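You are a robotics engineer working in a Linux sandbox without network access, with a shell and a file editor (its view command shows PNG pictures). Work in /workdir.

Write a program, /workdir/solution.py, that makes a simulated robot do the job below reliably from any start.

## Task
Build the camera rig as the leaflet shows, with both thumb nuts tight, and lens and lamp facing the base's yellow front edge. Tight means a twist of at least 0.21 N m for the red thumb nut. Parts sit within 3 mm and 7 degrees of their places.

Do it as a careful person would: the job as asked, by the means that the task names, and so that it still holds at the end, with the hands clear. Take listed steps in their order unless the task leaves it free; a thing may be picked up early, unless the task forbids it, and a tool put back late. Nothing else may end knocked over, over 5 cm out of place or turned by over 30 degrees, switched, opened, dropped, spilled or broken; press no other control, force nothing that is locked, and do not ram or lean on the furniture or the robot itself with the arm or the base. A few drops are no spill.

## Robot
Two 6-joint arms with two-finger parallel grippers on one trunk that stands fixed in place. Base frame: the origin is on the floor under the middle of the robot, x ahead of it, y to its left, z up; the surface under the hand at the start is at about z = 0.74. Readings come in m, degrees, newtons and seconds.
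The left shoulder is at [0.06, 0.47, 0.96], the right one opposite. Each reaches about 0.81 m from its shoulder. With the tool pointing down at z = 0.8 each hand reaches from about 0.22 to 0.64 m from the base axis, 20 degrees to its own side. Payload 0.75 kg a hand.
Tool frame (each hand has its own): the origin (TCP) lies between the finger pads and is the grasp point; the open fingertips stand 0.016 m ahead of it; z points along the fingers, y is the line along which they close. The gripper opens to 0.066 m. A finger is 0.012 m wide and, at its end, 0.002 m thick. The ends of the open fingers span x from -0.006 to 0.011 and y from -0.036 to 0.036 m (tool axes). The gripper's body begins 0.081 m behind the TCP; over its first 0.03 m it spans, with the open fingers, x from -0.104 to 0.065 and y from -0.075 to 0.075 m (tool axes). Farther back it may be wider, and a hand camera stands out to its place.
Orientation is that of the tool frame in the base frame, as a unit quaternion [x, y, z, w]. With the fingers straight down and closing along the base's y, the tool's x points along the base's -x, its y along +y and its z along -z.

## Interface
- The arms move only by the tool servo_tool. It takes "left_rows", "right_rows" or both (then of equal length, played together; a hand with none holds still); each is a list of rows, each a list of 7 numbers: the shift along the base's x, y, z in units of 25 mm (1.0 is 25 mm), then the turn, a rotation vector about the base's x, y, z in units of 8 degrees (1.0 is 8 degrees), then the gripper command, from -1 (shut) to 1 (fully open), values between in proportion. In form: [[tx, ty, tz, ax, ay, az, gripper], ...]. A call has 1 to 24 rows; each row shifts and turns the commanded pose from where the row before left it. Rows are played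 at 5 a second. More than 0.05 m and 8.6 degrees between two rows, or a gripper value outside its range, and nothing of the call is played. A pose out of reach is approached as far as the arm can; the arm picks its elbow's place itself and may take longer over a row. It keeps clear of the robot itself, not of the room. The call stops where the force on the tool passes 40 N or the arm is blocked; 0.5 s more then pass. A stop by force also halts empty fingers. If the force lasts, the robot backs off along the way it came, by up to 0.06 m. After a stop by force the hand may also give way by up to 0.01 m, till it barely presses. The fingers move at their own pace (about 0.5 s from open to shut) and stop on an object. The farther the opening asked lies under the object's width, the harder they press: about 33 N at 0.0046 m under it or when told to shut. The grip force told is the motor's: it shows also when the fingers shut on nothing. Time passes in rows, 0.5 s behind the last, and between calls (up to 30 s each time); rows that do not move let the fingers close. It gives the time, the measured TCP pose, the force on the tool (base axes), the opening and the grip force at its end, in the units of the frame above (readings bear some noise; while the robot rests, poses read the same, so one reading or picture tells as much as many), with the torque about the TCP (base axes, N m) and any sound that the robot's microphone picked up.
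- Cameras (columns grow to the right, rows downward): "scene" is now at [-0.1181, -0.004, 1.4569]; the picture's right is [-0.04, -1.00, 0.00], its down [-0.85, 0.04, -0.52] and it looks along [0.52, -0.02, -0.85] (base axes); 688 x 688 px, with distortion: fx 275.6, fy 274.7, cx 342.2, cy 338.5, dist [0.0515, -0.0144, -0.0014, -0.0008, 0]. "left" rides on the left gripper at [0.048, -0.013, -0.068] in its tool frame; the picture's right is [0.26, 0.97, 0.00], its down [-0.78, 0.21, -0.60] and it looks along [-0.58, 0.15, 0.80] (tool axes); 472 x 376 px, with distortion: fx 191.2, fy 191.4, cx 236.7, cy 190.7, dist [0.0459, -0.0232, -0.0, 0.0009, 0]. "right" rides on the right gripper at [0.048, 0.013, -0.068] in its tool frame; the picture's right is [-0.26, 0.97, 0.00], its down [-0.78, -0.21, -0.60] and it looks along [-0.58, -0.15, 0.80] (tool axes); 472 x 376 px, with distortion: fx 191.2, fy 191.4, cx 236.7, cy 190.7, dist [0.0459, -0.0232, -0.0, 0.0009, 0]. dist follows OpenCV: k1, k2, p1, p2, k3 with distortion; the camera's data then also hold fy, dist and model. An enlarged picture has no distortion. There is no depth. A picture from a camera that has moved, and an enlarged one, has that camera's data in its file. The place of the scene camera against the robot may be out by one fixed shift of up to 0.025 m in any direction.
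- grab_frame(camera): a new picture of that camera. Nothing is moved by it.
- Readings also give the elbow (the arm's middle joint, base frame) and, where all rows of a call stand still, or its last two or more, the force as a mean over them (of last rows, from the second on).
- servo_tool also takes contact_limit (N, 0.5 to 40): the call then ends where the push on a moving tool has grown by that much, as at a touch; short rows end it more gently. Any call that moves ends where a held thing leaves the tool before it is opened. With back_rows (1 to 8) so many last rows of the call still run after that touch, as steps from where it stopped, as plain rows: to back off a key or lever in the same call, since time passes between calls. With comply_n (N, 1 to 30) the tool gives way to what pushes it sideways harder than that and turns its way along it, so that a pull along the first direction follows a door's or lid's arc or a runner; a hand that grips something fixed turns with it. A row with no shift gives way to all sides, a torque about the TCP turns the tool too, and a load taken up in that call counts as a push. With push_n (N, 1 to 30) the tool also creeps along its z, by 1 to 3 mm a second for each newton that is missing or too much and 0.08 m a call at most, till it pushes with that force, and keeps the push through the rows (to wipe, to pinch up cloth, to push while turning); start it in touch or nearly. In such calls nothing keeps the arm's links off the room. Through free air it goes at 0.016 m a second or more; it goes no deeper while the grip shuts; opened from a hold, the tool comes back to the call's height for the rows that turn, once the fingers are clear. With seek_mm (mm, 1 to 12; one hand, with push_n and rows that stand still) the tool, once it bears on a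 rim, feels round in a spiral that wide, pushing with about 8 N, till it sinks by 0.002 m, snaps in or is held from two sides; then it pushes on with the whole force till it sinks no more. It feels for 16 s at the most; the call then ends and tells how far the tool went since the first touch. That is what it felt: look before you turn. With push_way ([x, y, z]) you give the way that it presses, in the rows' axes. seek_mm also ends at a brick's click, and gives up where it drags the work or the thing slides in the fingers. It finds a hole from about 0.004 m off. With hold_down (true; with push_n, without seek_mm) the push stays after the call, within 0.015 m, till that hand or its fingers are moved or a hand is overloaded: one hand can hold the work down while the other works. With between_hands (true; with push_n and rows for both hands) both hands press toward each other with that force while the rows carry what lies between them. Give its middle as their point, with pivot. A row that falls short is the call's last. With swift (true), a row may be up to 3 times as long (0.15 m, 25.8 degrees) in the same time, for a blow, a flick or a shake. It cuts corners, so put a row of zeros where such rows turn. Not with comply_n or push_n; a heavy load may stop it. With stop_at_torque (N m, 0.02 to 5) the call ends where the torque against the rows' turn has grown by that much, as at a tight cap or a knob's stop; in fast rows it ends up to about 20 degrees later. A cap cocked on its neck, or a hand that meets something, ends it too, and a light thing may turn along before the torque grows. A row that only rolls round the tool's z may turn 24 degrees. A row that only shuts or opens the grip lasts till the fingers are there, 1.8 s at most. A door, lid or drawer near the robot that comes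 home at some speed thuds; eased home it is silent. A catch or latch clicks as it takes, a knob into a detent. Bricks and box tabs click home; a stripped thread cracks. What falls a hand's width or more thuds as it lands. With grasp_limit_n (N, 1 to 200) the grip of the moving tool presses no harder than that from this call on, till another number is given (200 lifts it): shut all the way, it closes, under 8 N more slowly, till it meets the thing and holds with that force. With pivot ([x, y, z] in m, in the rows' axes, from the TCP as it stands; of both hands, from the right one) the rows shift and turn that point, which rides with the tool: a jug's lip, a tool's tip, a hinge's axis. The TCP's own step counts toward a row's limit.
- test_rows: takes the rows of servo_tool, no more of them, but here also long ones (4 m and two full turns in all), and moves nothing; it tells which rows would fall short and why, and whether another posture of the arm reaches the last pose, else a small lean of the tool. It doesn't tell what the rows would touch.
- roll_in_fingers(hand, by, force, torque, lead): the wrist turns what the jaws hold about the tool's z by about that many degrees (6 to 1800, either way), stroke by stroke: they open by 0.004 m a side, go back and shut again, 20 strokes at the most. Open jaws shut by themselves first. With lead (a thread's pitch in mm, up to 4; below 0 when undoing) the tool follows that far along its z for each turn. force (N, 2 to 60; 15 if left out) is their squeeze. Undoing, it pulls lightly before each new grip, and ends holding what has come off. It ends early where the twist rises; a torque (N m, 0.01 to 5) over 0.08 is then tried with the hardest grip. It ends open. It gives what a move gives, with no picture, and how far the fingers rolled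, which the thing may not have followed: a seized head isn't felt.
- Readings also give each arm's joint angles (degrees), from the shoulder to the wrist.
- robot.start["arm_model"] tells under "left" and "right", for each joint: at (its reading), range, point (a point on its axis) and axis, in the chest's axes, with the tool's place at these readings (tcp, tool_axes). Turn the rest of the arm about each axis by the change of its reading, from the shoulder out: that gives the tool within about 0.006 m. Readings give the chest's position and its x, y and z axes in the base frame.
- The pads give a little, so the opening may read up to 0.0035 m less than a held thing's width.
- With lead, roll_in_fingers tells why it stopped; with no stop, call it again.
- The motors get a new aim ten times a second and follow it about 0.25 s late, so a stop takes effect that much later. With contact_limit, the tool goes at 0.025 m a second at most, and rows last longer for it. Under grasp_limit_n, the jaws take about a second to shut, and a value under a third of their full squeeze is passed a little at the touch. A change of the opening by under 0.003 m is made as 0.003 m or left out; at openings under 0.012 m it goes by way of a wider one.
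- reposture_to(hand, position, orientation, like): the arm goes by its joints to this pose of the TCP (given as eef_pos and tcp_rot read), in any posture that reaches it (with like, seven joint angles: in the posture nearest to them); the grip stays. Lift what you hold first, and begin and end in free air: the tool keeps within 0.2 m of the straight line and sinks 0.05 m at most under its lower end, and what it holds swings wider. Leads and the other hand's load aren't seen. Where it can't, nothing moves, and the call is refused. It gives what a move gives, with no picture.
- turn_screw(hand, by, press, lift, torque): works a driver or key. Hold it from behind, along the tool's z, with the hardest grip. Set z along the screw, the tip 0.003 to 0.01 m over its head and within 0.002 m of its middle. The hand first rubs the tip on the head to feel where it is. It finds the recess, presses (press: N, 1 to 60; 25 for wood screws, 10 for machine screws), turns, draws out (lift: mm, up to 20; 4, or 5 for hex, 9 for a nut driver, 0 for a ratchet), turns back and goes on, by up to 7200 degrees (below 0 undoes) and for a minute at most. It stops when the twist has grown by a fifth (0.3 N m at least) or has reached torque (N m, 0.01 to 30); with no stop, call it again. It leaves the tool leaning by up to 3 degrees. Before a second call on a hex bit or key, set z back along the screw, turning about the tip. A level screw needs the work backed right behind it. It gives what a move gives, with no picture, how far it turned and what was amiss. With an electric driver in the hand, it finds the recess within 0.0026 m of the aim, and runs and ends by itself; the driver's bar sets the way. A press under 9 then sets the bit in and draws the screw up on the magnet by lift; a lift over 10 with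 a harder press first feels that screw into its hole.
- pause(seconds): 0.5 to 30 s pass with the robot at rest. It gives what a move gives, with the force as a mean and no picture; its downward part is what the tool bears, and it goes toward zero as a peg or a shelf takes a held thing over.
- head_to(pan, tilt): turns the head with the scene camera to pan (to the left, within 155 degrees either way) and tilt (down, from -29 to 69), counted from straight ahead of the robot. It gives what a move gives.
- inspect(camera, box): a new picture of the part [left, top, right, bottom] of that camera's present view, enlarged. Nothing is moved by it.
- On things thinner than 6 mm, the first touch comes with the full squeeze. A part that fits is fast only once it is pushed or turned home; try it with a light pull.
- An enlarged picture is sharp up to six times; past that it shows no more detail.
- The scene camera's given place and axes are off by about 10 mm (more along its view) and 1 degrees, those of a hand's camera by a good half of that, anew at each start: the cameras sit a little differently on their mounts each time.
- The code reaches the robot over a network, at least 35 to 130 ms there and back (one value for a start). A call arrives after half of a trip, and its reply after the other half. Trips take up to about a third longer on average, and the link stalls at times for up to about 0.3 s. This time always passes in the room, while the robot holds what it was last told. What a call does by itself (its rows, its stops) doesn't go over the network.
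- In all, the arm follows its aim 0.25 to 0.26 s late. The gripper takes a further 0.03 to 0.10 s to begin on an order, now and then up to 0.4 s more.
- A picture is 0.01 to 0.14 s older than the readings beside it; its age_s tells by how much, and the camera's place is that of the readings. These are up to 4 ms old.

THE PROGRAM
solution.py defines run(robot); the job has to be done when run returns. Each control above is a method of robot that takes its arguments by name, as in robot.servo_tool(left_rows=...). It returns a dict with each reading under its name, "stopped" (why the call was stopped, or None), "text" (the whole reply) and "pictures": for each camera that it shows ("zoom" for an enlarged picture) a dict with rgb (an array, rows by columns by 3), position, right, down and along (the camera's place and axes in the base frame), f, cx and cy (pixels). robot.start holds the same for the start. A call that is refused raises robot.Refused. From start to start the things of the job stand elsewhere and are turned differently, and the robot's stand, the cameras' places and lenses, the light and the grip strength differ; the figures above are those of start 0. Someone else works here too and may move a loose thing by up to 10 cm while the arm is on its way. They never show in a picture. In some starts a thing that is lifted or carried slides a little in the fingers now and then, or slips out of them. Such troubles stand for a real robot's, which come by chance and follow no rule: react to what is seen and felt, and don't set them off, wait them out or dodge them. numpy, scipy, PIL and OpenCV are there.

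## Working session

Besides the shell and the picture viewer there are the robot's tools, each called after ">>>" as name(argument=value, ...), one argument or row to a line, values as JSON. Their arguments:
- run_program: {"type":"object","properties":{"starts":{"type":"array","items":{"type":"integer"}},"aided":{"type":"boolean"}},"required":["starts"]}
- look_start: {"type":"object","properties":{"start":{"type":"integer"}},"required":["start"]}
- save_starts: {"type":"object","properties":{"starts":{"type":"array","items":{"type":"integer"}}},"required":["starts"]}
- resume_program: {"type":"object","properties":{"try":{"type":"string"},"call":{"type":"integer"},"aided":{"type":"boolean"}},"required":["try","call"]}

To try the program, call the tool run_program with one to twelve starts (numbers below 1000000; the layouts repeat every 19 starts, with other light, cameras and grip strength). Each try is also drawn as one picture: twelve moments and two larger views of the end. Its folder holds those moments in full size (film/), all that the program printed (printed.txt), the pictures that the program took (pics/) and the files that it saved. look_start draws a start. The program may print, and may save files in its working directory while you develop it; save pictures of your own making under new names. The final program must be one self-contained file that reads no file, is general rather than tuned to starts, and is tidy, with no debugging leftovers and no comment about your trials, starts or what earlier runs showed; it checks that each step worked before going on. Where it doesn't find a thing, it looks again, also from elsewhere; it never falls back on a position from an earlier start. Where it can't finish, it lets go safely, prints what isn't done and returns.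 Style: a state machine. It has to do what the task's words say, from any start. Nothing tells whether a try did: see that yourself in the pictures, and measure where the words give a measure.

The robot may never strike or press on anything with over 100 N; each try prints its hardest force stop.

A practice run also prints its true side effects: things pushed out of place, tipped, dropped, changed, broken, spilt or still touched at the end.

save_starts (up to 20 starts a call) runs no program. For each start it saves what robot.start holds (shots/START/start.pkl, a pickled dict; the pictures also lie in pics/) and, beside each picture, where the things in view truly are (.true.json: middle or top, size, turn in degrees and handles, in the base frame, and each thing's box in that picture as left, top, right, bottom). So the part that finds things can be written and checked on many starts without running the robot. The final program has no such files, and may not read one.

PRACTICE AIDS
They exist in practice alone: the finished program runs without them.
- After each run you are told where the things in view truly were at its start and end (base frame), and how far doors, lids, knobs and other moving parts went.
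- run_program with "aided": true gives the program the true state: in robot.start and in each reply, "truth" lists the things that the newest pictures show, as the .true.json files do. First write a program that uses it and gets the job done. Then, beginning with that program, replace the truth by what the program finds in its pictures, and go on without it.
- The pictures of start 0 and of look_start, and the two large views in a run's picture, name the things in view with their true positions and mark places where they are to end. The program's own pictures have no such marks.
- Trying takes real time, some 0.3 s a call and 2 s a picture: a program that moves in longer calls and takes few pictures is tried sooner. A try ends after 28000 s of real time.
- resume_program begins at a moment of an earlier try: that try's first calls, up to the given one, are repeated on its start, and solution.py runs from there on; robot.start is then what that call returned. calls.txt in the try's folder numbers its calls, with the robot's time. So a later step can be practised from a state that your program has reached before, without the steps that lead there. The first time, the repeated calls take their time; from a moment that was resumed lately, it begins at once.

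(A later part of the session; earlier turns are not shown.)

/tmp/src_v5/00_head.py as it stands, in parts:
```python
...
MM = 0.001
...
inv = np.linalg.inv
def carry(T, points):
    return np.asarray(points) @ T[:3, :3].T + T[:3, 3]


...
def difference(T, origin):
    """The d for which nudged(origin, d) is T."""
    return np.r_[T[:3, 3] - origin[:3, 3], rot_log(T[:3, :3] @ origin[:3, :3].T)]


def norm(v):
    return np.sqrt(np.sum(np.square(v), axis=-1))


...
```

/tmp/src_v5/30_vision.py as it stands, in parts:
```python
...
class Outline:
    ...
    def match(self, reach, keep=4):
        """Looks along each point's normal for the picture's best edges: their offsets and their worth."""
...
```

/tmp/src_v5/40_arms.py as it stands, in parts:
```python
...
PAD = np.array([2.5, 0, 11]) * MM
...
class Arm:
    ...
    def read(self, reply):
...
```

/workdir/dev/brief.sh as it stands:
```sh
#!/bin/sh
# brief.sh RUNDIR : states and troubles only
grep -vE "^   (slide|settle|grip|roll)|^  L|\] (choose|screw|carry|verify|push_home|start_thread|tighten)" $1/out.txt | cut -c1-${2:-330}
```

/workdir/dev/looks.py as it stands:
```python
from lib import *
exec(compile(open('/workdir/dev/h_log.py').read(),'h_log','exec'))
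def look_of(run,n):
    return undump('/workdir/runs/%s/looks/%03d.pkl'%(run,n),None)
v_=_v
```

>>> run_program(
  starts=[64,65,66,67,68,69],
  aided=true,
)

```text
start 64: the program ran to its end; ended at 1869 s after 764 calls; force stops 0; side effects: rg lamp on the floor; picture: runs/024_start64/film.png
truly, at the start (base frame, m): camera rig base middle [0.522, -0.04, 0.755], turned -98.0 degrees; square post middle [0.557, 0.253, 0.798], turned -83.0 degrees; square post middle [0.565, 0.183, 0.798], turned -83.0 degrees; blue cross bar middle [0.459, 0.317, 0.767], turned 7.0 degrees; camera cradle middle [0.353, -0.211, 0.754], turned -5.0 degrees; small camera middle [0.453, -0.32, 0.783], turned -75.0 degrees; small video lamp middle [0.478, 0.243, 0.783], turned -83.0 degrees; amber lamp filter middle [0.485, 0.179, 0.775], turned -83.0 degrees; stick microphone middle [0.53, -0.456, 0.787], turned -95.0 degrees; yellow windscreen middle [0.447, -0.439, 0.78], turned -95.0 degrees; green battery pack middle [0.367, -0.371, 0.772], turned -107.0 degrees; red thumb nut middle [0.393, 0.233, 0.767], turned -83.0 degrees; red thumb nut middle [0.401, 0.166, 0.767], turned -83.0 degrees; first gear tray middle [0.468, 0.242, 0.75], turned -83.0 degrees; second gear tray middle [0.447, -0.378, 0.75], turned -95.0 degrees
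truly, at the end (base frame, m): camera rig base middle [0.318, -0.01, 0.755], turned -97.0 degrees; square post middle [0.355, 0.048, 0.804], turned -97.0 degrees; square post middle [0.341, -0.075, 0.804], turned 172.0 degrees; blue cross bar middle [0.349, -0.013, 0.842], turned 84.0 degrees; camera cradle middle [0.353, -0.211, 0.754], turned -5.0 degrees; small camera middle [0.453, -0.32, 0.783], turned -75.0 degrees; amber lamp filter middle [0.485, 0.179, 0.775], turned -83.0 degrees; stick microphone middle [0.53, -0.456, 0.787], turned -95.0 degrees; yellow windscreen middle [0.447, -0.439, 0.78], turned -95.0 degrees; green battery pack middle [0.287, -0.005, 0.773], turned 83.0 degrees; red thumb nut middle [0.341, -0.075, 0.856], turned 81.0 degrees; red thumb nut middle [0.355, 0.048, 0.856], turned 105.0 degrees

start 65: the program ran to its end; ended at 1233 s after 923 calls; force stops 0; side effects: none; picture: runs/024_start65/film.png
truly, at the start (base frame, m): camera rig base middle [0.458, 0.006, 0.755], turned -72.0 degrees; square post middle [0.538, 0.321, 0.798], turned -85.0 degrees; square post middle [0.545, 0.252, 0.798], turned -85.0 degrees; blue cross bar middle [0.441, 0.387, 0.767], turned 5.0 degrees; camera cradle middle [0.306, -0.14, 0.759], turned -17.0 degrees; small camera middle [0.426, -0.257, 0.783], turned -69.0 degrees; small video lamp middle [0.458, 0.314, 0.783], turned -85.0 degrees; amber lamp filter middle [0.465, 0.249, 0.775], turned -85.0 degrees; stick microphone middle [0.624, -0.434, 0.751], turned -88.0 degrees; yellow windscreen middle [0.431, -0.375, 0.78], turned -89.0 degrees; green battery pack middle [0.346, -0.316, 0.772], turned -101.0 degrees; red thumb nut middle [0.374, 0.306,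 0.767], turned -85.0 degrees; red thumb nut middle [0.38, 0.238, 0.767], turned -85.0 degrees; first gear tray middle [0.448, 0.313, 0.75], turned -85.0 degrees; second gear tray middle [0.426, -0.315, 0.75], turned -89.0 degrees; camera rig leaflet middle [0.715, 0.015, 0.873], turned -91.0 degrees
truly, at the end (base frame, m): camera rig base middle [0.325, 0.046, 0.755], turned -111.0 degrees; square post middle [0.375, 0.092, 0.804], turned 67.0 degrees; square post middle [0.331, -0.023, 0.804], turned -113.0 degrees; blue cross bar middle [0.353, 0.034, 0.842], turned 69.0 degrees; camera cradle middle [0.353, 0.035, 0.856], turned 69.0 degrees; small camera middle [0.348, 0.037, 0.889], turned -111.0 degrees; small video lamp middle [0.394, 0.14, 0.872], turned -110.0 degrees; amber lamp filter middle [0.388, 0.142, 0.892], turned -110.0 degrees; stick microphone middle [0.313, -0.072, 0.876], turned -33.0 degrees; yellow windscreen middle [0.313, -0.072, 0.909], turned 66.0 degrees; green battery pack middle [0.296, 0.058, 0.773], turned -111.0 degrees; red thumb nut middle [0.375, 0.092, 0.856], turned 109.0 degrees; red thumb nut middle [0.331, -0.023, 0.856], turned -28.0 degrees; letter z block middle [0.532, 0.597, 0.753], turned -170.0 degrees

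start 66: the program ran to its end; ended at 1129 s after 843 calls; force stops 0; side effects: none; picture: runs/024_start66/film.png
truly, at the start (base frame, m): camera rig base middle [0.43, -0.018, 0.755], turned -118.0 degrees; square post middle [0.502, 0.268, 0.798], turned -95.0 degrees; square post middle [0.495, 0.198, 0.798], turned -95.0 degrees; blue cross bar middle [0.419, 0.351, 0.767], turned -5.0 degrees; camera cradle middle [0.56, -0.269, 0.767], turned -100.0 degrees; small camera middle [0.471, -0.26, 0.783], turned -80.0 degrees; small video lamp middle [0.422, 0.275, 0.783], turned -95.0 degrees; amber lamp filter middle [0.416, 0.211, 0.775], turned -95.0 degrees; stick microphone middle [0.536, -0.402, 0.787], turned -100.0 degrees; yellow windscreen middle [0.454, -0.378, 0.78], turned -100.0 degrees; green battery pack middle [0.381, -0.304, 0.772], turned -112.0 degrees; red thumb nut middle [0.337, 0.283, 0.767], turned -95.0 degrees; red thumb nut middle [0.331, 0.216, 0.767], turned -95.0 degrees; first gear tray middle [0.412, 0.276, 0.75], turned -95.0 degrees; second gear tray middle [0.46, -0.318, 0.75], turned -100.0 degrees; letter p block middle [0.532, 0.533, 0.753], turned -98.0 degrees
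truly, at the end (base frame, m): camera rig base middle [0.344, 0.02, 0.755], turned -103.0 degrees; square post middle [0.387, 0.073, 0.804], turned -105.0 degrees; square post middle [0.359, -0.048, 0.804], turned 165.0 degrees; blue cross bar middle [0.373, 0.012, 0.842], turned 78.0 degrees; camera cradle middle [0.373, 0.012, 0.856], turned -102.0 degrees; small camera middle [0.369, 0.013, 0.889], turned -102.0 degrees; small video lamp middle [0.397, 0.124, 0.872], turned -102.0 degrees; amber lamp filter middle [0.39, 0.126, 0.892], turned -102.0 degrees; stick microphone middle [0.35, -0.099, 0.876], turned -63.0 degrees; yellow windscreen middle [0.35, -0.099, 0.909], turned -66.0 degrees; green battery pack middle [0.313, 0.026, 0.773], turned 77.0 degrees; red thumb nut middle [0.387, 0.073, 0.856], turned -75.0 degrees; red thumb nut middle [0.359, -0.048, 0.856], turned -58.0 degrees; letter z block middle [0.532, 0.597, 0.753], turned -170.0 degrees; letter p block middle [0.532, 0.533, 0.753], turned -98.0 degrees

start 67: the program ran to its end; ended at 1053 s after 780 calls; force stops 0; side effects: none; picture: runs/024_start67/film.png
truly, at the start (base frame, m): camera rig base middle [0.456, -0.129, 0.755], turned -13.0 degrees; square post middle [0.54, 0.147, 0.798], turned -92.0 degrees; square post middle [0.538, 0.077, 0.798], turned -92.0 degrees; blue cross bar middle [0.452, 0.225, 0.767], turned -2.0 degrees; camera cradle middle [0.563, -0.255, 0.758], turned 94.0 degrees; small camera middle [0.43, -0.345, 0.783], turned -68.0 degrees; small video lamp middle [0.46, 0.15, 0.783], turned -92.0 degrees; amber lamp filter middle [0.458, 0.085, 0.775], turned -92.0 degrees; stick microphone middle [0.584, -0.493, 0.779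], turned 179.0 degrees; yellow windscreen middle [0.438, -0.463, 0.78], turned -88.0 degrees; green battery pack middle [0.351, -0.405, 0.772], turned -100.0 degrees; red thumb nut middle [0.375, 0.153, 0.767], turned -92.0 degrees; red thumb nut middle [0.373, 0.085, 0.767], turned -92.0 degrees; first gear tray middle [0.45, 0.15, 0.75], turned -92.0 degrees; second gear tray middle [0.431, -0.403, 0.75], turned -88.0 degrees
truly, at the end (base frame, m): camera rig base middle [0.354, -0.081, 0.755], turned -24.0 degrees; square post middle [0.309, -0.028, 0.804], turned -26.0 degrees; square post middle [0.423, -0.078, 0.804], turned -116.0 degrees; blue cross bar middle [0.366, -0.054, 0.842], turned -23.0 degrees; camera cradle middle [0.366, -0.053, 0.856], turned 157.0 degrees; small camera middle [0.365, -0.057, 0.889], turned -23.0 degrees; small video lamp middle [0.261, -0.009, 0.872], turned -23.0 degrees; amber lamp filter middle [0.259, -0.016, 0.892], turned 157.0 degrees; stick microphone middle [0.471, -0.099, 0.876], turned 160.0 degrees; yellow windscreen middle [0.471, -0.098, 0.909], turned 139.0 degrees; green battery pack middle [0.341, -0.111, 0.773], turned 156.0 degrees; red thumb nut middle [0.309, -0.028, 0.856], turned -86.0 degrees; red thumb nut middle [0.423, -0.078, 0.856], turned -155.0 degrees; letter z block middle [0.532, 0.497, 0.753], turned -170.0 degrees

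start 68: the program ran to its end; ended at 973 s after 686 calls; force stops 0; side effects: none; picture: runs/024_start68/film.png
truly, at the start (base frame, m): camera rig base middle [0.448, 0.022, 0.755], turned 164.0 degrees; square post middle [0.528, 0.322, 0.798], turned -86.0 degrees; square post middle [0.533, 0.252, 0.798], turned -86.0 degrees; blue cross bar middle [0.432, 0.39, 0.767], turned 4.0 degrees; camera cradle middle [0.492, -0.141, 0.754], turned 176.0 degrees; small camera middle [0.414, -0.245, 0.783], turned -68.0 degrees; small video lamp middle [0.448, 0.316, 0.783], turned -86.0 degrees; amber lamp filter middle [0.453, 0.251, 0.775], turned -86.0 degrees; stick microphone middle [0.61, -0.361, 0.751], turned 91.0 degrees; yellow windscreen middle [0.423, -0.363, 0.78], turned -88.0 degrees; green battery pack middle [0.336, -0.307, 0.772], turned -100.0 degrees; red thumb nut middle [0.363, 0.309, 0.767], turned -86.0 degrees; red thumb nut middle [0.368, 0.241, 0.767], turned -86.0 degrees; first gear tray middle [0.438, 0.315, 0.75], turned -86.0 degrees; second gear tray middle [0.415, -0.304, 0.75], turned -88.0 degrees; camera rig leaflet middle [0.715, 0.056, 0.873], turned -87.0 degrees
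truly, at the end (base frame, m): camera rig base middle [0.358, 0.075, 0.755], turned -161.0 degrees; square post middle [0.427, 0.068, 0.804], turned -163.0 degrees; square post middle [0.31, 0.026, 0.804], turned 107.0 degrees; blue cross bar middle [0.368, 0.046, 0.842], turned 20.0 degrees; camera cradle middle [0.367, 0.046, 0.856], turned -160.0 degrees; small camera middle [0.366, 0.049, 0.889], turned -160.0 degrees; small video lamp middle [0.475, 0.084, 0.872], turned -160.0 degrees; amber lamp filter middle [0.473, 0.09, 0.892], turned -160.0 degrees; stick microphone middle [0.26, 0.008, 0.876], turned -136.0 degrees; yellow windscreen middle [0.261, 0.008, 0.909], turned 17.0 degrees; green battery pack middle [0.348, 0.106, 0.773], turned 19.0 degrees; red thumb nut middle [0.31, 0.026, 0.856], turned -80.0 degrees; red thumb nut middle [0.427, 0.068, 0.856], turned 67.0 degrees; letter z block middle [0.532, 0.597, 0.753], turned -170.0 degrees; letter p block middle [0.532, 0.533, 0.753], turned -98.0 degrees

start 69: the program ran to its end; ended at 1080 s after 787 calls; force stops 0; side effects: none; picture: runs/024_start69/film.png
truly, at the start (base frame, m): camera rig base middle [0.496, -0.014, 0.755], turned -97.0 degrees; square post middle [0.55, 0.322, 0.798], turned -83.0 degrees; square post middle [0.559, 0.252, 0.798], turned -83.0 degrees; blue cross bar middle [0.452, 0.385, 0.767], turned 7.0 degrees; camera cradle middle [0.621, -0.145, 0.758], turned -76.0 degrees; small camera middle [0.491, -0.242, 0.783], turned -70.0 degrees; small video lamp middle [0.471, 0.312, 0.783], turned -83.0 degrees; amber lamp filter middle [0.479, 0.247, 0.775], turned -83.0 degrees; stick microphone middle [0.601, -0.475, 0.751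], turned -5.0 degrees; yellow windscreen middle [0.495, -0.36, 0.78], turned -90.0 degrees; green battery pack middle [0.41, -0.3, 0.772], turned -102.0 degrees; red thumb nut middle [0.386, 0.301, 0.767], turned -83.0 degrees; red thumb nut middle [0.395, 0.234, 0.767], turned -83.0 degrees; second gear tray middle [0.49, -0.3, 0.75], turned -90.0 degrees; first gear tray middle [0.461, 0.31, 0.75], turned -83.0 degrees
truly, at the end (base frame, m): camera rig base middle [0.315, 0.045, 0.755], turned -100.0 degrees; square post middle [0.355, 0.101, 0.804], turned 170.0 degrees; square post middle [0.334, -0.021, 0.804], turned 167.0 degrees; blue cross bar middle [0.345, 0.041, 0.842], turned 81.0 degrees; camera cradle middle [0.344, 0.041, 0.856], turned -100.0 degrees; small camera middle [0.339, 0.042, 0.889], turned -100.0 degrees; small video lamp middle [0.362, 0.153, 0.872], turned -99.0 degrees; amber lamp filter middle [0.356, 0.155, 0.892], turned 81.0 degrees; stick microphone middle [0.327, -0.072, 0.876], turned -110.0 degrees; yellow windscreen middle [0.327, -0.072, 0.909], turned -56.0 degrees; green battery pack middle [0.283, 0.051, 0.773], turned 80.0 degrees; red thumb nut middle [0.334, -0.021, 0.856], turned 4.0 degrees; red thumb nut middle [0.355, 0.101, 0.856], turned 17.0 degrees
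```

```bash
cd /workdir; for s in 65 66 67 68 69; do echo == $s; dev/brief.sh runs/024_start$s 400 | grep -vE "^   (dip|press)|\] insert|\] revisit|recapture|torque grew|^ final|\] (prepare|locate|check|finish|report)" | grep -vE "\] pick .* c[01]\.[0-9] [0-9]+>[0-9]+$"; done; echo; awk '/pick lamp/{f=1} f' runs/024_start64/out.txt | head -50 | cut -c1-220
```

```text
== 65
 survey S0 post+1 nut+1 nut+1 cradle+1 windscreen+2 (5s)
[65 #38] drag base right w13 c0.0 0
 survey S1 post+1 nut+1 nut+1 cradle+1 windscreen+2 (1s)
[106 #66] drag base left w13 c0.0 0
 survey S2 post+1 nut+1 nut+1 cradle+1 windscreen+2 (1s)
   !! servo_tool stopped in row 9 (right hand): the held thing left the tool; the commanded pose is now the measured one []
the right arm was stopped: stopped in row 9 (right hand): the held thing left the tool; the commanded pose is now the measured one
[166 #106] recover 
 survey S3 post+1 nut+1 nut+1 cradle+1 windscreen+2 (2s)
[899 #641] pick cradle right w24 c1.9 14>43 via [47 -55 75]
[945 #668] lay_down 
[956 #680] pick cradle right w4 c2.1 60>0
the cradle is not between the fingers
[980 #697] recover 
 survey S4 cradle moved 17 windscreen+2 (1s)
[993 #708] pick cradle right w4 c3.3 61>0
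[1039 #746] pick microphone right w22 c3.2 0>90
The rig is built.
VERDICT base [0.325, 0.046, 0.755] -111.0 | batt[-0.8 0.8 0.0] y0 t0 | post[1.1 0.2 -0.5] y178 t0 | post[0.3 0.3 -0.5] y-2 t0 | bar[1.2 0.4 0.0] y-180 t0 | nut[1.1 0.2 -0.5] y-140 t0 | nut[0.3 0.3 -0.5] y83 t0 | lamp[1.5 1.6 0.0] y0 t0 | crad[0.2 0.1 0.0] y-180 t0 | micr[0.5 1.1 -0.5] y77 t0 | filt[1.8 2.1 0.0] y0 t0 | came[0.2 -1.2 -0.3] y0 t0 | wind[0.5 1.1 -1.0] y176 t0
END t=1233 calls=923 cpu=80
== 66
 survey S0 base+1 post+1 nut+1 nut+1 windscreen+2 (4s)
[64 #37] drag base left w13 c0.0 0
 survey S1 post+1 nut+1 nut+1 windscreen+2 (2s)
[584 #430] pick nut left w26 c0.4 14>15 via [36 -2 85]
[605 #449] lay_down 
The rig is built.
VERDICT base [0.344, 0.02, 0.755] -103.0 | batt[1.1 0.6 0.0] y-180 t0 | post[0.7 0.0 -0.5] y-2 t0 | post[0.9 -0.1 -0.5] y-91 t0 | bar[1.3 0.1 0.0] y-178 t0 | nut[0.7 0.0 -0.5] y27 t0 | nut[0.9 -0.1 -0.5] y45 t0 | lamp[0.7 -0.9 0.0] y0 t0 | crad[1.3 0.1 0.0] y0 t0 | micr[0.6 2.6 -0.5] y40 t0 | filt[0.4 -1.3 0.0] y0 t0 | came[1.2 0.1 -0.3] y0 t0 | wind[0.6 2.6 -1.0] y36 t0
END t=1129 calls=843 cpu=57
== 67
 survey S0 tray+1 nut+1 nut+1 microphone+1 windscreen+3 (6s)
[64 #37] drag base right w13 c0.0 0
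 survey S1 tray+1 nut+1 nut+1 cradle moved 17 microphone+1 windscreen+3 (2s)
[95 #58] drag base right w42 c0.0 0
 survey S2 tray+1 nut+1 nut+1 microphone+1 windscreen+3 (1s)
[515 #376] pick nut left w26 c0.4 14>15 via [35 -3 85]
[539 #397] lay_down 
[812 #571] pick cradle right w38 c0.9 11^>30
The rig is built.
VERDICT base [0.354, -0.081, 0.755] -24.0 | batt[0.3 -0.5 0.0] y-180 t0 | post[-0.7 0.1 -0.5] y-2 t0 | post[-0.2 0.8 -0.5] y-92 t0 | bar[0.0 -0.5 0.0] y0 t0 | nut[-0.7 0.1 -0.5] y-62 t0 | nut[-0.2 0.8 -0.5] y-131 t0 | lamp[-0.2 -1.2 0.0] y0 t0 | crad[-0.4 0.5 0.0] y-178 t0 | micr[0.2 1.1 -0.5] y-176 t0 | filt[0.8 -1.6 0.0] y-178 t0 | came[0.3 0.5 -0.3] y0 t0 | wind[-0.2 2.1 -1.0] y163 t0
END t=1052 calls=780 cpu=67
== 68
 survey S0 tray+1 post+1 nut+1 nut+1 windscreen+3 (5s)
[66 #38] drag base left w13 c0.0 0
 survey S1 base moved 11 tray+1 post+1 nut+1 nut+1 windscreen+3 (2s)
the lamp has slid in the fingers
[736 #469] recover 
 survey S2 tray+1 windscreen+3 (0s)
[754 #495] pick cradle right w14 c4.8 28>90
[795 #530] pick microphone right w22 c3.1 0>89
The rig is built.
VERDICT base [0.358, 0.075, 0.755] -161.0 | batt[-0.6 -0.4 0.0] y-180 t0 | post[-1.0 -0.9 -0.5] y-2 t0 | post[-0.7 0.7 -0.5] y-91 t0 | bar[0.0 0.7 0.0] y-178 t0 | nut[-1.0 -0.9 -0.5] y-131 t0 | nut[-0.7 0.7 -0.5] y81 t0 | lamp[0.4 0.5 0.0] y0 t0 | crad[0.9 0.4 0.0] y0 t0 | micr[0.5 1.4 -0.5] y24 t0 | filt[0.4 1.0 0.0] y0 t0 | came[0.9 1.3 -0.3] y0 t0 | wind[-0.5 1.8 -1.0] y178 t0
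END t=973 calls=686 cpu=55
== 69
 survey S0 tray+2 post+1 nut+1 nut+1 windscreen+2 (5s)
[64 #37] drag base left w13 c0.0 14^
 survey S1 base moved 7 tray+2 post+1 nut+1 nut+1 windscreen+2 (1s)
[113 #67] drag base left w13 c0.0 0
 survey S2 base moved 8 tray+2 post+1 nut+1 nut+1 windscreen+2 (1s)
[799 #540] pick cradle right w14 c4.5 54>54 via [44 -54 74]
[835 #561] lay_down 
[849 #579] pick cradle right w38 c0.6 10^>29
[891 #621] pick microphone right w22 c2.5 14^>74
The rig is built.
VERDICT base [0.315, 0.045, 0.755] -100.0 | batt[-0.4 -0.4 0.0] y-180 t0 | post[-0.1 -0.3 -0.5] y-90 t0 | post[-0.3 0.2 -0.5] y-93 t0 | bar[-1.3 0.2 0.0] y-178 t0 | nut[-0.1 -0.3 -0.5] y117 t0 | nut[-0.3 0.2 -0.5] y103 t0 | lamp[-0.5 -1.6 0.0] y0 t0 | crad[-1.1 -0.7 0.0] y0 t0 | micr[-0.9 2.1 -0.5] y-9 t0 | filt[-1.4 -1.0 0.0] y-178 t0 | came[-1.2 -1.7 -0.3] y0 t0 | wind[-0.9 2.1 -1.0] y44 t0
END t=1080 calls=787 cpu=64

[774 #527] pick lamp left w16 c0.0 0>0
  L85 ag0.74 h0.3/0.4 s0.79 f0.61 d1.6/0.7 E[-1 3 0] t0
   slide [0.3 0.3 -1.2]/0.3
  L86 ag0.73 h0.1/0.1 s0.80 f0.68 d0.1/0.2 E[-1 4 0] t0
   slide [0.0 -0.1 -0.5]/0.2
  L87 ag0.74 h0.2/0.1 s0.83 f0.74 d0.2/0.2 E[-1 4 0] t0
   grip 15.1 28N
   slide [1.1 -0.8 1.4]/0.4
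  L88 ag0.61 h0.1/0.1 s0.56 f0.24 d9.6/3.1 E[-1 3 4] t1
  recapture lamp rivals 0+24 moved 6.1 (0.3s)
  L89 ag0.75 h0.1/0.0 s0.84 f0.75 d0.2/0.2 E[-1 3 -0] t1
[796 #544] carry 
  L90 ag0.75 h0.7/0.1 s0.72 f0.60 d0.2/0.1 off[-2.9 -1.5 32.8]/0.5 E[-1 0 0] t0
the lamp has slid in the fingers
[800 #548] recover 
   grip 15.1 28N
  recapture tray rivals 0+24 moved 0.1 (0.3s)
 survey S2 windscreen+3 (1s)
[805 #555] carry 
  L91 ag0.76 h0.2/0.1 s0.76 f0.65 d0.2/0.1 off[2.6 -1.1 33.1]/0.4 E[-1 -0 -0] t0
[807 #559] insert 
   !! servo_tool stopped in row 5 (left hand): the held thing left the tool; the commanded pose is now the measured one ['heard: thud, thud']
the left arm was stopped: stopped in row 5 (left hand): the held thing left the tool; the commanded pose is now the measured one
[810 #560] recover 
   grip 0.0 20N
  recapture tray rivals 0+24 moved 0.2 (0.2s)
 survey S3 windscreen+3 (1s)
 final bat 0.60/1.1/1 pos 0.60/0.3/1 pos 0.60/0.5/0 bar 0.62/0.7/1 nut 0.60/0.4/0 nut 0.60/0.4/1 lam 0.02/1.5/2
[824 #572] choose 
[824 #572] revisit 
[830 #573] verify 
  L92 ag0.61 h0.0/0.0 s0.10 f0.03 d0.0/0.0 off[1.2 0.2 0.9]/1.8
  recapture lamp rivals 0+24 moved 0.0 (0.4s)
  L93 ag0.61 h0.0/0.0 s0.10 f0.03 d0.0/0.0 off[1.2 0.2 0.9]/1.8
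the lamp is not in its seat
[830 #576] recover 
 survey S4 NO lamp windscreen+3 (16s)
 final bat 0.60/1.1/1 pos 0.60/0.3/1 pos 0.60/0.5/0 bar 0.66/0.6/1 nut 0.60/0.5/1 nut 0.60/0.5/1
[842 #586] search 
  L94 ag0.69 h0.7/0.2
  L95 ag0.72 h0.7/0.1
  L96 ag0.64 h0.6/0.1
  L97 ag0.73 h0.3/0.3
  L98 ag0.78 h0.8/0.2
  L99 ag0.71 h0.6/0.2
  L100 ag0.66 h1.1/0.2
  L101 ag0.69 h0.6/0.3
  L102 ag0.72 h0.5/0.3
  L103 ag0.71 h0.2/0.1
  L104 ag0.67 h0.8/0.1
```

```bash
cd /workdir && python3 dev/show.py 024_start64 87 89 90 91; grep -n "PAD\b" src/00_head.py src/40_arms.py | head; cat src/40_arms.py | sed -n '1,306p'
```

```text
src/40_arms.py:10:PAD = np.array([2.5, 0, 11]) * MM


# ---------------------------------------------------------------- arms

UPPER_ARM, FOREARM, WRIST = np.array([0.06, 0, 0.3]), 0.3, 0.2
JOINT_LOW = np.array([-170, -95, 27, -165, 12, -170]) * DEG
JOINT_HIGH = np.array([170, 67, 165, 165, 122, 170]) * DEG
STIFFNESS = np.array([72, 240, 200, 55, 120, 20])
WIDEST = 0.066
PAD = np.array([2.5, 0, 11]) * MM


def finger_shapes(side):
    """A finger's pointed end and its root; side is 1 or -1 along the tool's y."""
    def level(z, back, front, inner, outer):
        outline = np.array([[front, outer], [back, outer], [back, inner], [front, inner]]) * [1, side]
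        return z, outline[::side]
    end = Piece([level(-33.4, -18.1, 18.2, 4.3, 22.9), level(15.5, -1.6, 8.7, 0, 0.6)], BLACK)
    root = Piece([level(-66, -19, 26, 7, 25), level(-58, -22, 29, 6.5, 25), level(-48, -21, 27, 5, 25),
                  level(-33, -18.5, 19, 3.8, 23.5)], BLACK)
    return Shape(end), Shape(root, block((32, 19, 16), (2, 16 * side, -82), BLACK))


FINGERS = {side: finger_shapes(side) for side in (-1, 1)}
PALM = Shape(block((48, 150, 30), (2, 0, -111), BLACK), block((64, 56, 110), (-4, 0, -222), BLACK),
             block((54, 48, 52), (-78, 0, -143), BLACK), block((30, 30, 25), (-42, 0, -135), BLACK),
             block((24, 30, 12), (36, 0, -90), BLACK))
HAND_CAMERA = Shape(block((18, 18, 20), (0, 0, -18), BLACK))
LINK = Shape(block((56, 60, 330), (0, 0, -15), BLACK))


def forward(q):
    """The tool's pose, from the shoulder, at these joint angles (one set, or a stack of them)."""
    q = np.moveaxis(np.asarray(q), -1, 0)
    upper = rot_z(q[0]) @ rot_y(q[1])
    fore = upper @ rot_y(q[2])
    R = fore @ rot_z(q[3]) @ rot_y(q[4]) @ rot_z(q[5])
    return pose(upper @ UPPER_ARM + FOREARM * fore[..., 2] + WRIST * R[..., 2], R)


def backward(T):
    """The joint angles for a pose from the shoulder; out of reach, the arm is stretched toward it."""
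    R = T[..., :3, :3]
    x, y, z = np.moveaxis(T[..., :3, 3] - WRIST * R[..., 2], -1, 0)
    upper, crook, out = norm(UPPER_ARM), np.arctan2(UPPER_ARM[0], UPPER_ARM[2]), np.hypot(x, y)
    bend = np.arccos(np.clip((out ** 2 + z ** 2 - upper ** 2 - FOREARM ** 2) / (2 * upper * FOREARM), -1, 1))
    pan = np.arctan2(y, x)
    lean = np.arctan2(out, z) - np.arctan2(FOREARM * np.sin(bend), upper + FOREARM * np.cos(bend)) - crook
    M = np.swapaxes(rot_z(pan) @ rot_y(lean + bend + crook), -1, -2) @ R
    return np.stack([pan, lean, bend + crook, np.arctan2(M[..., 1, 2], M[..., 0, 2]),
                     np.arccos(np.clip(M[..., 2, 2], -1, 1)), np.arctan2(M[..., 2, 1], -M[..., 2, 0])], axis=-1)


def jacobian(q):
    """How the tool shifts and turns with each joint."""
    T, moved = forward(q), forward(q + 1e-5 * np.eye(6))
    return np.c_[moved[:, :3, 3] - T[:3, 3], rot_log(moved[:, :3, :3] @ T[:3, :3].T)].T / 1e-5


def leeway(q):
    """How far the joint that is nearest to the end of its useful range is from it."""
    return np.minimum(q - JOINT_LOW, JOINT_HIGH - q).min(axis=-1)


def camera_pose(picture):
    u, _, v = np.linalg.svd(np.c_[picture["right"], picture["down"], picture["along"]])
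    return pose(picture["position"], u @ v)


class Lost(Exception):
    """A check has failed; the job goes back to looking."""


class Stopped(Lost):
    """The robot has ended a move by itself."""


class Arm:
    """One arm: it allows for the play of its joints and learns by sight where its hand truly is.

    q is what the motors read and aim is what they are told. error holds the joints' offsets, the
    shoulder's shift against the table, and a small rest that holds only near the present posture.
    """

    LOCAL_DOUBT = np.r_[[1.0 * MM] * 3, [0.3 * DEG] * 3]

    def __init__(self, robot, side):
        self.robot, self.side = robot, side
        self.shoulder = np.array(robot.start["arm_model"][side]["point"][1]) + robot.start["chest position"]
        self.hand = Body("hand", PALM)
        self.fingers = [Body("finger", FINGERS[s][0], parent=self.hand) for s in (-1, 1)]
        self.camera = Body(side, HAND_CAMERA, parent=self.hand)
        self.links = [Body("link", LINK), Body("link", LINK)]
        roots = [Body("root", FINGERS[s][1], parent=finger) for s, finger in zip((-1, 1), self.fingers)]
        self.bodies = [self.hand, self.camera] + self.fingers + roots + self.links
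        self.error = np.zeros(15)
        self.doubt = np.diag(np.r_[np.array([1.2, 0.6, 0.6, 2, 1.5, 2.5]) * DEG, 0.02, 0.02, 0.003, self.LOCAL_DOUBT] ** 2)
        self.lag = np.c_[np.zeros(6), [0.3, 0.26, 0.2, 0.1, 0.08, 0.2], [0, 2.3, 1.9, 0, 1.9, 0]] * DEG
        self.lag_doubt = np.tile(np.diag([0.1, 0.06, 1.0]) ** 2 * DEG ** 2, (6, 1, 1))
        self.q, self.opening, self.held = None, WIDEST, None
        self.read(robot.start)
        self.aim, self.aim_known = self.q.copy(), False
        self.mount = inv(shifted(forward(self.q), self.shoulder)) @ camera_pose(robot.start["pictures"][side])
        self.camera.local = self.mount

    # What is known of the arm

    def read(self, reply):
        self.angles = list(reply[self.side + "_joint angles"])
        q = np.delete(self.angles, 2) * DEG
        q *= [-1, 1, 1, -1, 1, -1] if self.side == "left" else 1
        if self.q is not None:
            keep = np.r_[np.ones(9), np.full(6, np.exp(-norm(q - self.q) / 0.8))]
            self.error *= keep
            self.doubt = self.doubt * np.outer(keep, keep) + np.diag((1 - keep ** 2) * np.r_[np.zeros(9), self.LOCAL_DOUBT] ** 2)
        self.q, self.width, self.twist = q, reply[self.side + "_width"], reply[self.side + "_wrist_torque"][2]
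        for side, finger in zip((-1, 1), self.fingers):
            finger.local = pose((0, side * self.width / 2, 0))
        R = Rotation.from_quat(reply[self.side + "_tcp_rot"]).as_matrix()
        self.read_pose(pose(reply[self.side + "_eef_pos"], R), 0.03 * DEG)

    def read_pose(self, T, doubt):
        """Sharpens the joint angles, which may be out by doubt, with a reading of the tool's pose."""
        scale = np.r_[[0.1 * MM] * 3, [0.04 * DEG] * 3]
        J = jacobian(self.q) / scale[:, None]
        miss = difference(shifted(T, -self.shoulder), forward(self.q)) / scale
        self.q = self.q + np.linalg.solve(J.T @ J + np.eye(6) / doubt ** 2, J.T @ miss)
        self.place_bodies()

    def place_bodies(self):
        self.hand.local = self.pose_at(self.q)
        q, shoulder = self.q + self.error[:6], self.shoulder + self.error[6:9]
        upper = rot_z(q[0]) @ rot_y(q[1])
        self.links[0].local = pose(shoulder, upper)
        self.links[1].local = pose(shoulder + upper @ UPPER_ARM, upper @ rot_y(q[2]))

    def pose_at(self, q):
        """Where the hand truly is when the motors read q."""
        T = forward(q + self.error[:6])
        return pose(T[..., :3, 3] + self.shoulder + self.error[6:9] + self.error[9:12], rot_exp(self.error[12:]) @ T[..., :3, :3])

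    def joints_for(self, T):
        p = T[..., :3, 3] - self.shoulder - self.error[6:9] - self.error[9:12]
        return backward(pose(p, rot_exp(-self.error[12:]) @ T[..., :3, :3])) - self.error[:6]

    def prior(self):
        self.doubt[9:, 9:] += np.diag((0.3 * self.LOCAL_DOUBT) ** 2)
        J = self._effect()
        return Prior(self.hand, covariance=J @ self.doubt @ J.T)

    def learn(self, covariance):
        """Takes in the pose that a fit has given the hand."""
        J, seen = self._effect(), self.hand.local
        before = J @ self.doubt @ J.T
        gain = self.doubt @ J.T @ np.linalg.inv(before)
        self.doubt = self.doubt - gain @ (before - covariance) @ gain.T
        for _ in range(3):
            self.error = self.error + gain @ difference(seen, self.pose_at(self.q))
        self.place_bodies()

    def _effect(self):
        return np.c_[jacobian(self.q + self.error[:6]), np.eye(6, 3), np.eye(6)]

    # Moving

    def drive(self, path, touching=False, **options):
        """Plays joint angles, one set for each row. A joint that has next to no way to go keeps its aim."""
        steps = np.diff(np.vstack([self.q, path]), axis=0)
        moving = np.abs(path - self.q).max(axis=0) > 0.04 * DEG
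        causes = np.array([self._lag_causes(q, step) for q, step in zip(path, steps)])
        aims = np.where(moving, path + dot(causes, self.lag), self.aim)
        if len(path) > 1:
            aims = np.vstack([np.where(moving, aims[0] - steps[0], self.aim), aims])
        self.play(np.vstack([aims, aims[-1]]), **options)
        self.lag_doubt[:, 0, 0] += (0.04 * DEG) ** 2 + (0.002 * norm(steps.sum(axis=0))) ** 2
        if not touching:
            spread = dot(self.lag_doubt, causes[-1][:, None])
            gain = spread * (moving / (dot(spread, causes[-1]) + (0.08 * DEG) ** 2))[:, None]
            self.lag += gain * np.clip(self.aim - self.q - dot(causes[-1], self.lag), -0.7 * DEG, 0.7 * DEG)[:, None]
            self.lag[:, 1] = np.clip(self.lag[:, 1], 0.03 * DEG, 0.6 * DEG)
            self.lag_doubt -= gain[:, :, None] * spread[:, None]

    @staticmethod
    def _lag_causes(q, step):
        """A joint rests behind its aim by a drift, by a play that grows with its load, and by the hand's weight."""
        J = jacobian(q)
        lever = J[2] + np.cross(J[3:].T, forward(q)[:3, :3] @ [-0.02, 0, -0.11])[:, 2]
        return np.c_[np.ones(6), np.sign(step) * (1 + 4 * np.abs(lever)), lever]

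    def slack_aim(self):
        """The aim that holds the arm where it is, with no push."""
        return self.q + dot(self._lag_causes(self.q, np.zeros(6)), self.lag)

    def play(self, aims, **options):
        poses = forward(np.vstack([self.aim, aims]))
        rows = []
        for before, after in zip(poses, poses[1:]):
            step = difference(after, before)
            count = int(max(norm(step[:3]) / 0.048, norm(step[3:]) / (8.4 * DEG))) + 1
            rows += [np.r_[step[:3] / 0.025 / count, step[3:] / (8 * DEG) / count, self.opening / 0.033 - 1].tolist()] * count
        for first in range(0, len(rows), 24):
            reply = self.robot.servo_tool(**{self.side + "_rows": rows[first:first + 24]}, **options)
            self.read(reply)
            if reply["stopped"]:
                self.aim, self.aim_known = self.slack_aim(), False
                self.lag_doubt[:, 0, 0] += (0.6 * DEG) ** 2
                raise Stopped(f"the {self.side} arm was stopped: {reply['stopped']}")
            if "out of reach" in reply["text"]:
                self.regain_aim()
                raise Stopped(f"the {self.side} arm cannot reach there")
        self.aim = aims[-1].copy()

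    def regain_aim(self):
        """Sets the aim outright, after the robot has moved it by itself."""
        self.lag[:, 0] = 0
        self.aim, self.aim_known = self.slack_aim(), False
        T = shifted(forward(self.aim), self.shoulder)
        with contextlib.suppress(self.robot.Refused):
            self.read(self.robot.reposture_to(hand=self.side, position=T[:3, 3].tolist(), like=self.angles,
                                              orientation=Rotation.from_matrix(T[:3, :3]).as_quat().tolist()))
            self.aim_known = True

    def swing(self, way):
        """Goes through these joint angles at a brisk pace, easing in and out."""
        way = np.vstack([self.q, way])
        poses = forward(way)
        steps = np.array([difference(b, a) for a, b in zip(poses, poses[1:])])
        rows = np.max([norm(steps[:, :3]) / 0.03, norm(steps[:, 3:]) / (6 * DEG), np.abs(np.diff(way, axis=0)).max(axis=1) / (7 * DEG)], axis=0)
        clock = np.r_[0, np.cumsum(rows + 1e-6)]
        count = int(clock[-1]) + 3
        speed = np.minimum(np.minimum(np.arange(1, count + 1), np.arange(count, 0, -1) - 0.5), 2.5)
        marks = clock[-1] * np.cumsum(speed) / speed.sum()
        self.drive(np.array([np.interp(marks, clock, joint) for joint in way.T]).T)

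    def slide(self, goal, pace=0.012, **options):
        """Takes the hand along a straight line, by pace metres a row."""
        start = self.hand.pose
        step = difference(goal, start)
        count = int(max(norm(step[:3]), 0.15 * norm(step[3:])) / pace) + 1
        path = self.joints_for(np.array([nudged(start, step * (k + 1) / count) for k in range(count)]))
        if leeway(path).min() < -9 * DEG or np.abs(np.diff(np.vstack([self.q, path]), axis=0)).max() > 40 * DEG:
            raise Lost(f"the {self.side} arm cannot reach there")
        self.drive(path, **options)

    def withdraw(self, goal):
        """Goes a short way toward the goal, as far as the joints let it."""
        self.drive(np.linspace(self.q, np.clip(self.joints_for(goal), JOINT_LOW - 5 * DEG, JOINT_HIGH + 5 * DEG), 9)[1:], touching=True)

    def miss(self, goal, point):
        """How far a point of the hand's frame has to shift, and the hand to turn, to be at the goal."""
        return np.r_[carry(goal, point) - carry(self.hand.pose, point), difference(goal, self.hand.pose)[3:]]

    def dipped(self, q, point, drop):
        """The joint angles at which a point of the hand is lower by drop. Only the shoulder bends, so the way is a sure one."""
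        step = np.array([0, 0.01, 0, 0, 0, 0])
        return q + step * drop / (carry(self.pose_at(q), point) - carry(self.pose_at(q + step), point))[2]

    def dip(self, point, drop):
        self.drive(np.linspace(self.q, self.dipped(self.q, point, drop), int(drop / 0.003) + 2)[1:], touching=True)

    def settle(self, goal, point, tolerance, tries=5):
        """Brings the hand to the goal. The last bit is left to the wrist, whose steps are the finest."""
        for _ in range(tries):
            miss = self.miss(goal, point) / tolerance
            if np.abs(miss).max() < 1:
                return
            J = jacobian(self.q + self.error[:6])[:, 3:]
            J[:3] += np.cross(J[3:].T, self.hand.pose[:3, :3] @ point).T
            J /= tolerance[:, None]
            turn = np.linalg.lstsq(J, miss, rcond=None)[0]
            if np.abs(miss - J @ turn).max() < 0.8:
                self.drive((self.q + np.r_[0, 0, 0, turn])[None])
            else:
                self.slide(goal)

    def tow(self, goals):
        """Pulls a heavy thing through these poses of the hand, leading by as much as the arm trails.

        The hand bears some of the weight, which eases the pull.
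        """
        path, easing = self.joints_for(goals), self.joints_for(shifted(goals, 0.008 * UP))
        lead, end = self.aim - self.q, goals[-1, :3, 3]
        way = unit(end - goals[0, :3, 3])
        for k in list(range(1, len(path), 2)) + [-1] * 4:
            if (end - self.hand.pose[:3, 3]) @ way < 4 * MM:
                break
            try:
                self.play(np.linspace(self.aim, easing[k] + lead, 6)[1:])
            except Stopped:
                return
            lead = np.clip(lead + 0.6 * (path[k] - self.q), -6 * DEG, 6 * DEG)

    def press(self, force, point):
        """Aims so that a point of the hand pushes straight down with this force; at zero, the arm is relaxed."""
        load = -force * np.r_[UP, np.cross(self.hand.pose[:3, :3] @ point, UP)]
        aim = self.slack_aim() + load @ jacobian(self.q) / STIFFNESS
        self.play(np.linspace(self.aim, aim, 4)[[1, 2, 3, 3]])

    def roll(self, angle, **options):
        """Turns the last joint alone, to this angle."""
        count = int(abs(angle - self.aim[5]) / (8 * DEG)) + 1
        self.play(np.linspace(self.aim, np.r_[self.aim[:5], angle], count + 1)[1:], **options)

    def set_fingers(self, opening, **options):
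        self.opening = min(opening, WIDEST)
        self.play(np.tile(self.aim, (3, 1)), **options)
```

View /workdir/pics/a.png

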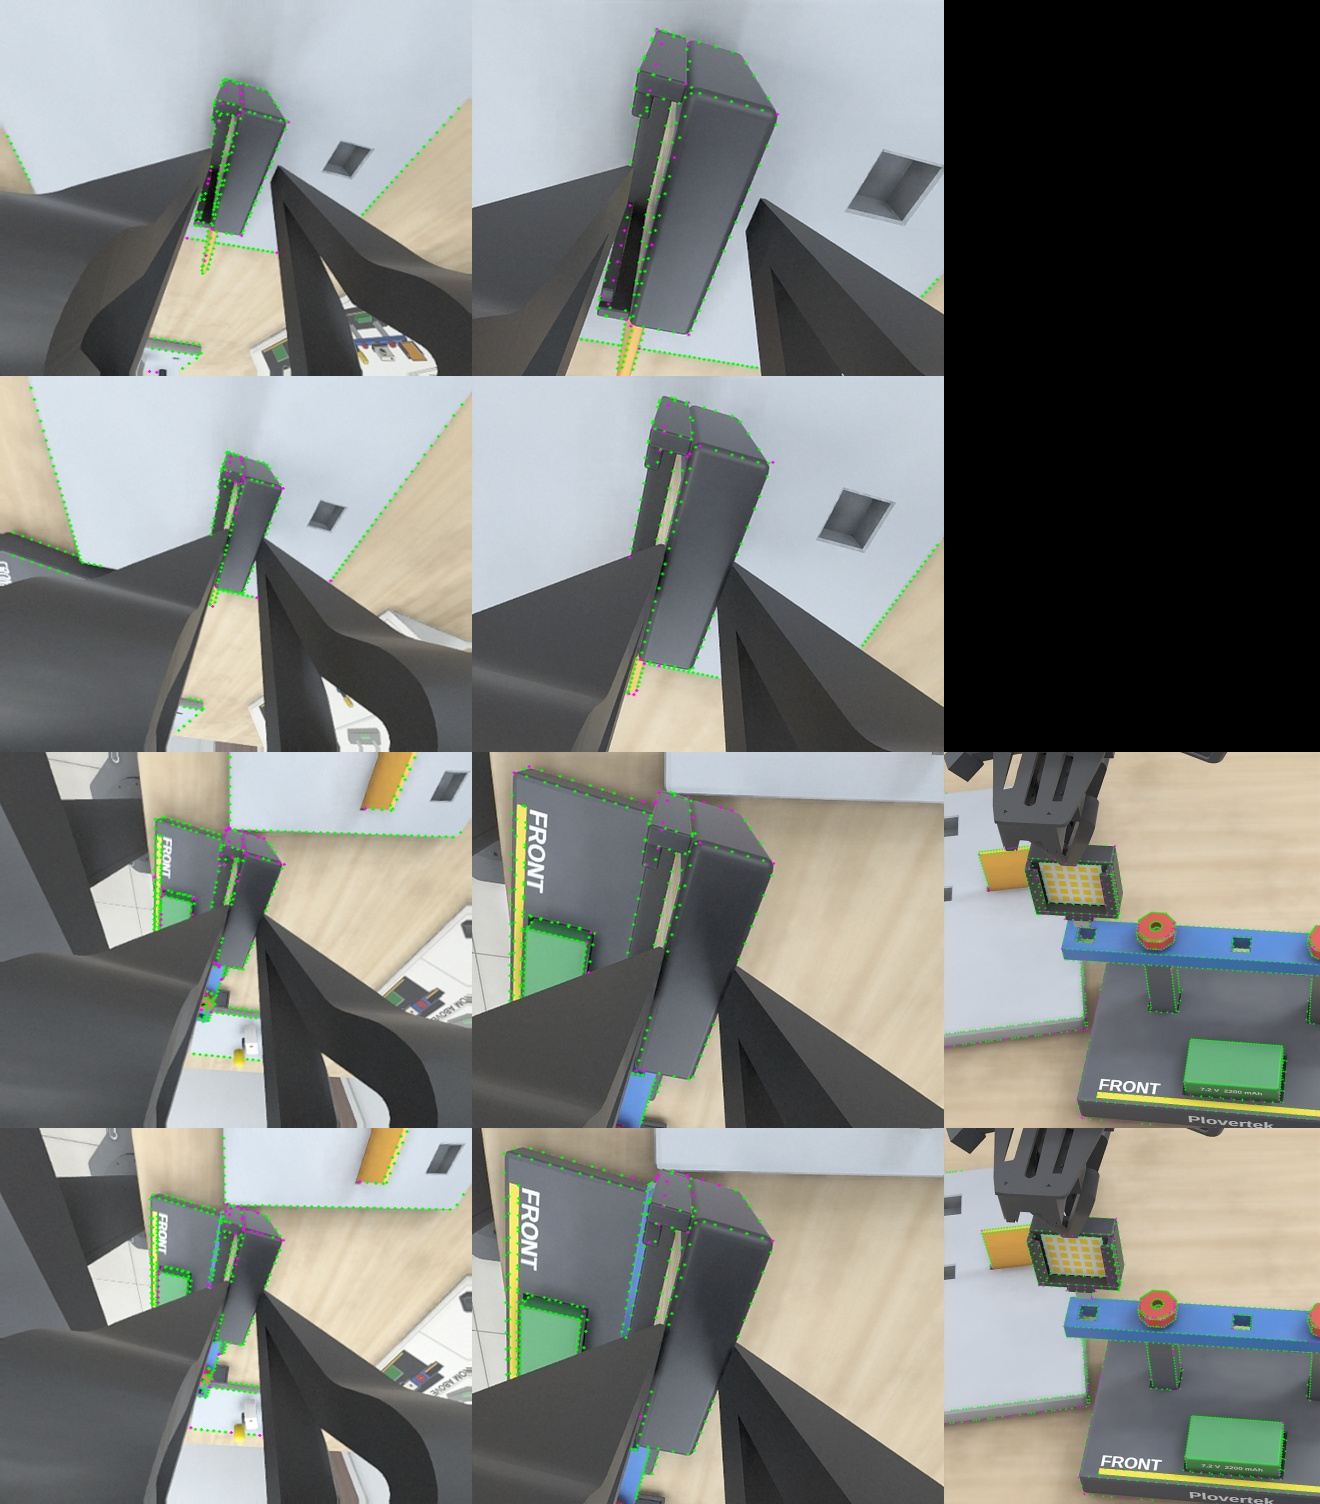

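```bash
cd /workdir/dev && cat > t_slips.py <<'EOF'
from looks import *
import re
for run in sys.argv[1:]:
    L=open('/workdir/runs/%s/out.txt'%run).read().split('\n'); state=''; seq=[]; cur=None
    for l in L:
        m=re.match(r'\[(\d+) #\d+\] (\w+) ?(\w*)',l)
        if m:
            state=m[2]
            if state=='pick': cur=[m[3],m[1],None,[]]; seq.append(cur)
        if cur is None: continue
        if l.startswith('   grip') and state=='pick': cur[2]=l.split()[1:]
        m=re.match(r'  L(\d+) ',l)
        if m and cur[2] and state in('pick','carry','insert','push_home','lay_down'): cur[3].append((state,int(m[1])))
        if 'left the tool' in l and '!!' in l: cur[3].append((state,-1))
    out=[]
    for name,t,g,ls in seq:
        s=''; prev=np.zeros(6)
        for st,n in ls:
            if n<0: s+=' %s:DROP'%st; continue
            job,arm,views,part,a,k,tr=look_of(run,n)
            if arm.held is not part: continue
            d=difference(part.local,job.move.hold)*U; d[:3]=(carry(part.local@inv(job.move.hold),PAD)-PAD)/MM
            if norm((d-prev)[:3])>3.5 or norm((d-prev)[3:])>6: s+=' %s:L%d%s'%(st,n,v_(d,0)); prev=d
        if s: out.append('  %s@%s %s%s'%(name,t,g,s))
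    print(run,len(seq),'picks'); print('\n'.join(out)) if out else 0
EOF
cd ../runs; R=$(ls -d 020* 023* 024*); cd ../dev; (python3 t_slips.py $(echo $R | cut -d' ' -f2-7) > /tmp/o1 & python3 t_slips.py $(echo $R | cut -d' ' -f8-) > /tmp/o2; wait); cat /tmp/o1 /tmp/o2
```

```text
020_start58 13 picks
020_start59 15 picks
  cradle@949 ['3.1', '33N'] pick:L115[0 -0 6 -4 0 -0]
023_start60 14 picks
023_start61 12 picks
  nut@505 ['25.6', '28N'] insert:L67[0 0 3 -0 2 -0]
  lamp@708 ['15.4', '28N'] carry:L81[-0 -0 5 -0 -0 1]
023_start62 13 picks
023_start63 15 picks
  cradle@825 ['13.3', '33N'] carry:DROP
  cradle@912 ['3.1', '33N'] pick:L111[-4 0 1 1 1 0]
024_start64 8 picks
  lamp@774 ['15.1', '28N'] pick:L89[0 0 13 1 -0 0] carry:L91[0 -0 0 0 0 0] insert:DROP
024_start65 15 picks
  battery@142 ['37.1', '33N'] pick:DROP
  battery@180 ['37.1', '34N'] carry:L20[1 -0 4 -0 0 -0]
  cradle@993 ['3.2', '33N'] pick:L119[-1 -0 -5 6 -15 1] carry:L121[-5 -0 1 0 2 0]
024_start66 13 picks
024_start67 13 picks
  battery@135 ['37.1', '33N'] carry:L18[0 -0 5 0 -0 0]
  cradle@812 ['37.1', '34N'] carry:L111[0 -0 4 -0 -1 0]
024_start68 12 picks
  lamp@708 ['15.1', '33N'] pick:L76[3 0 11 -0 1 -1] carry:L78[-0 0 -0 0 0 0]
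  camera@880 ['27.2', '33N'] carry:L112[1 -0 -1 -0 -6 -0]
024_start69 13 picks
```

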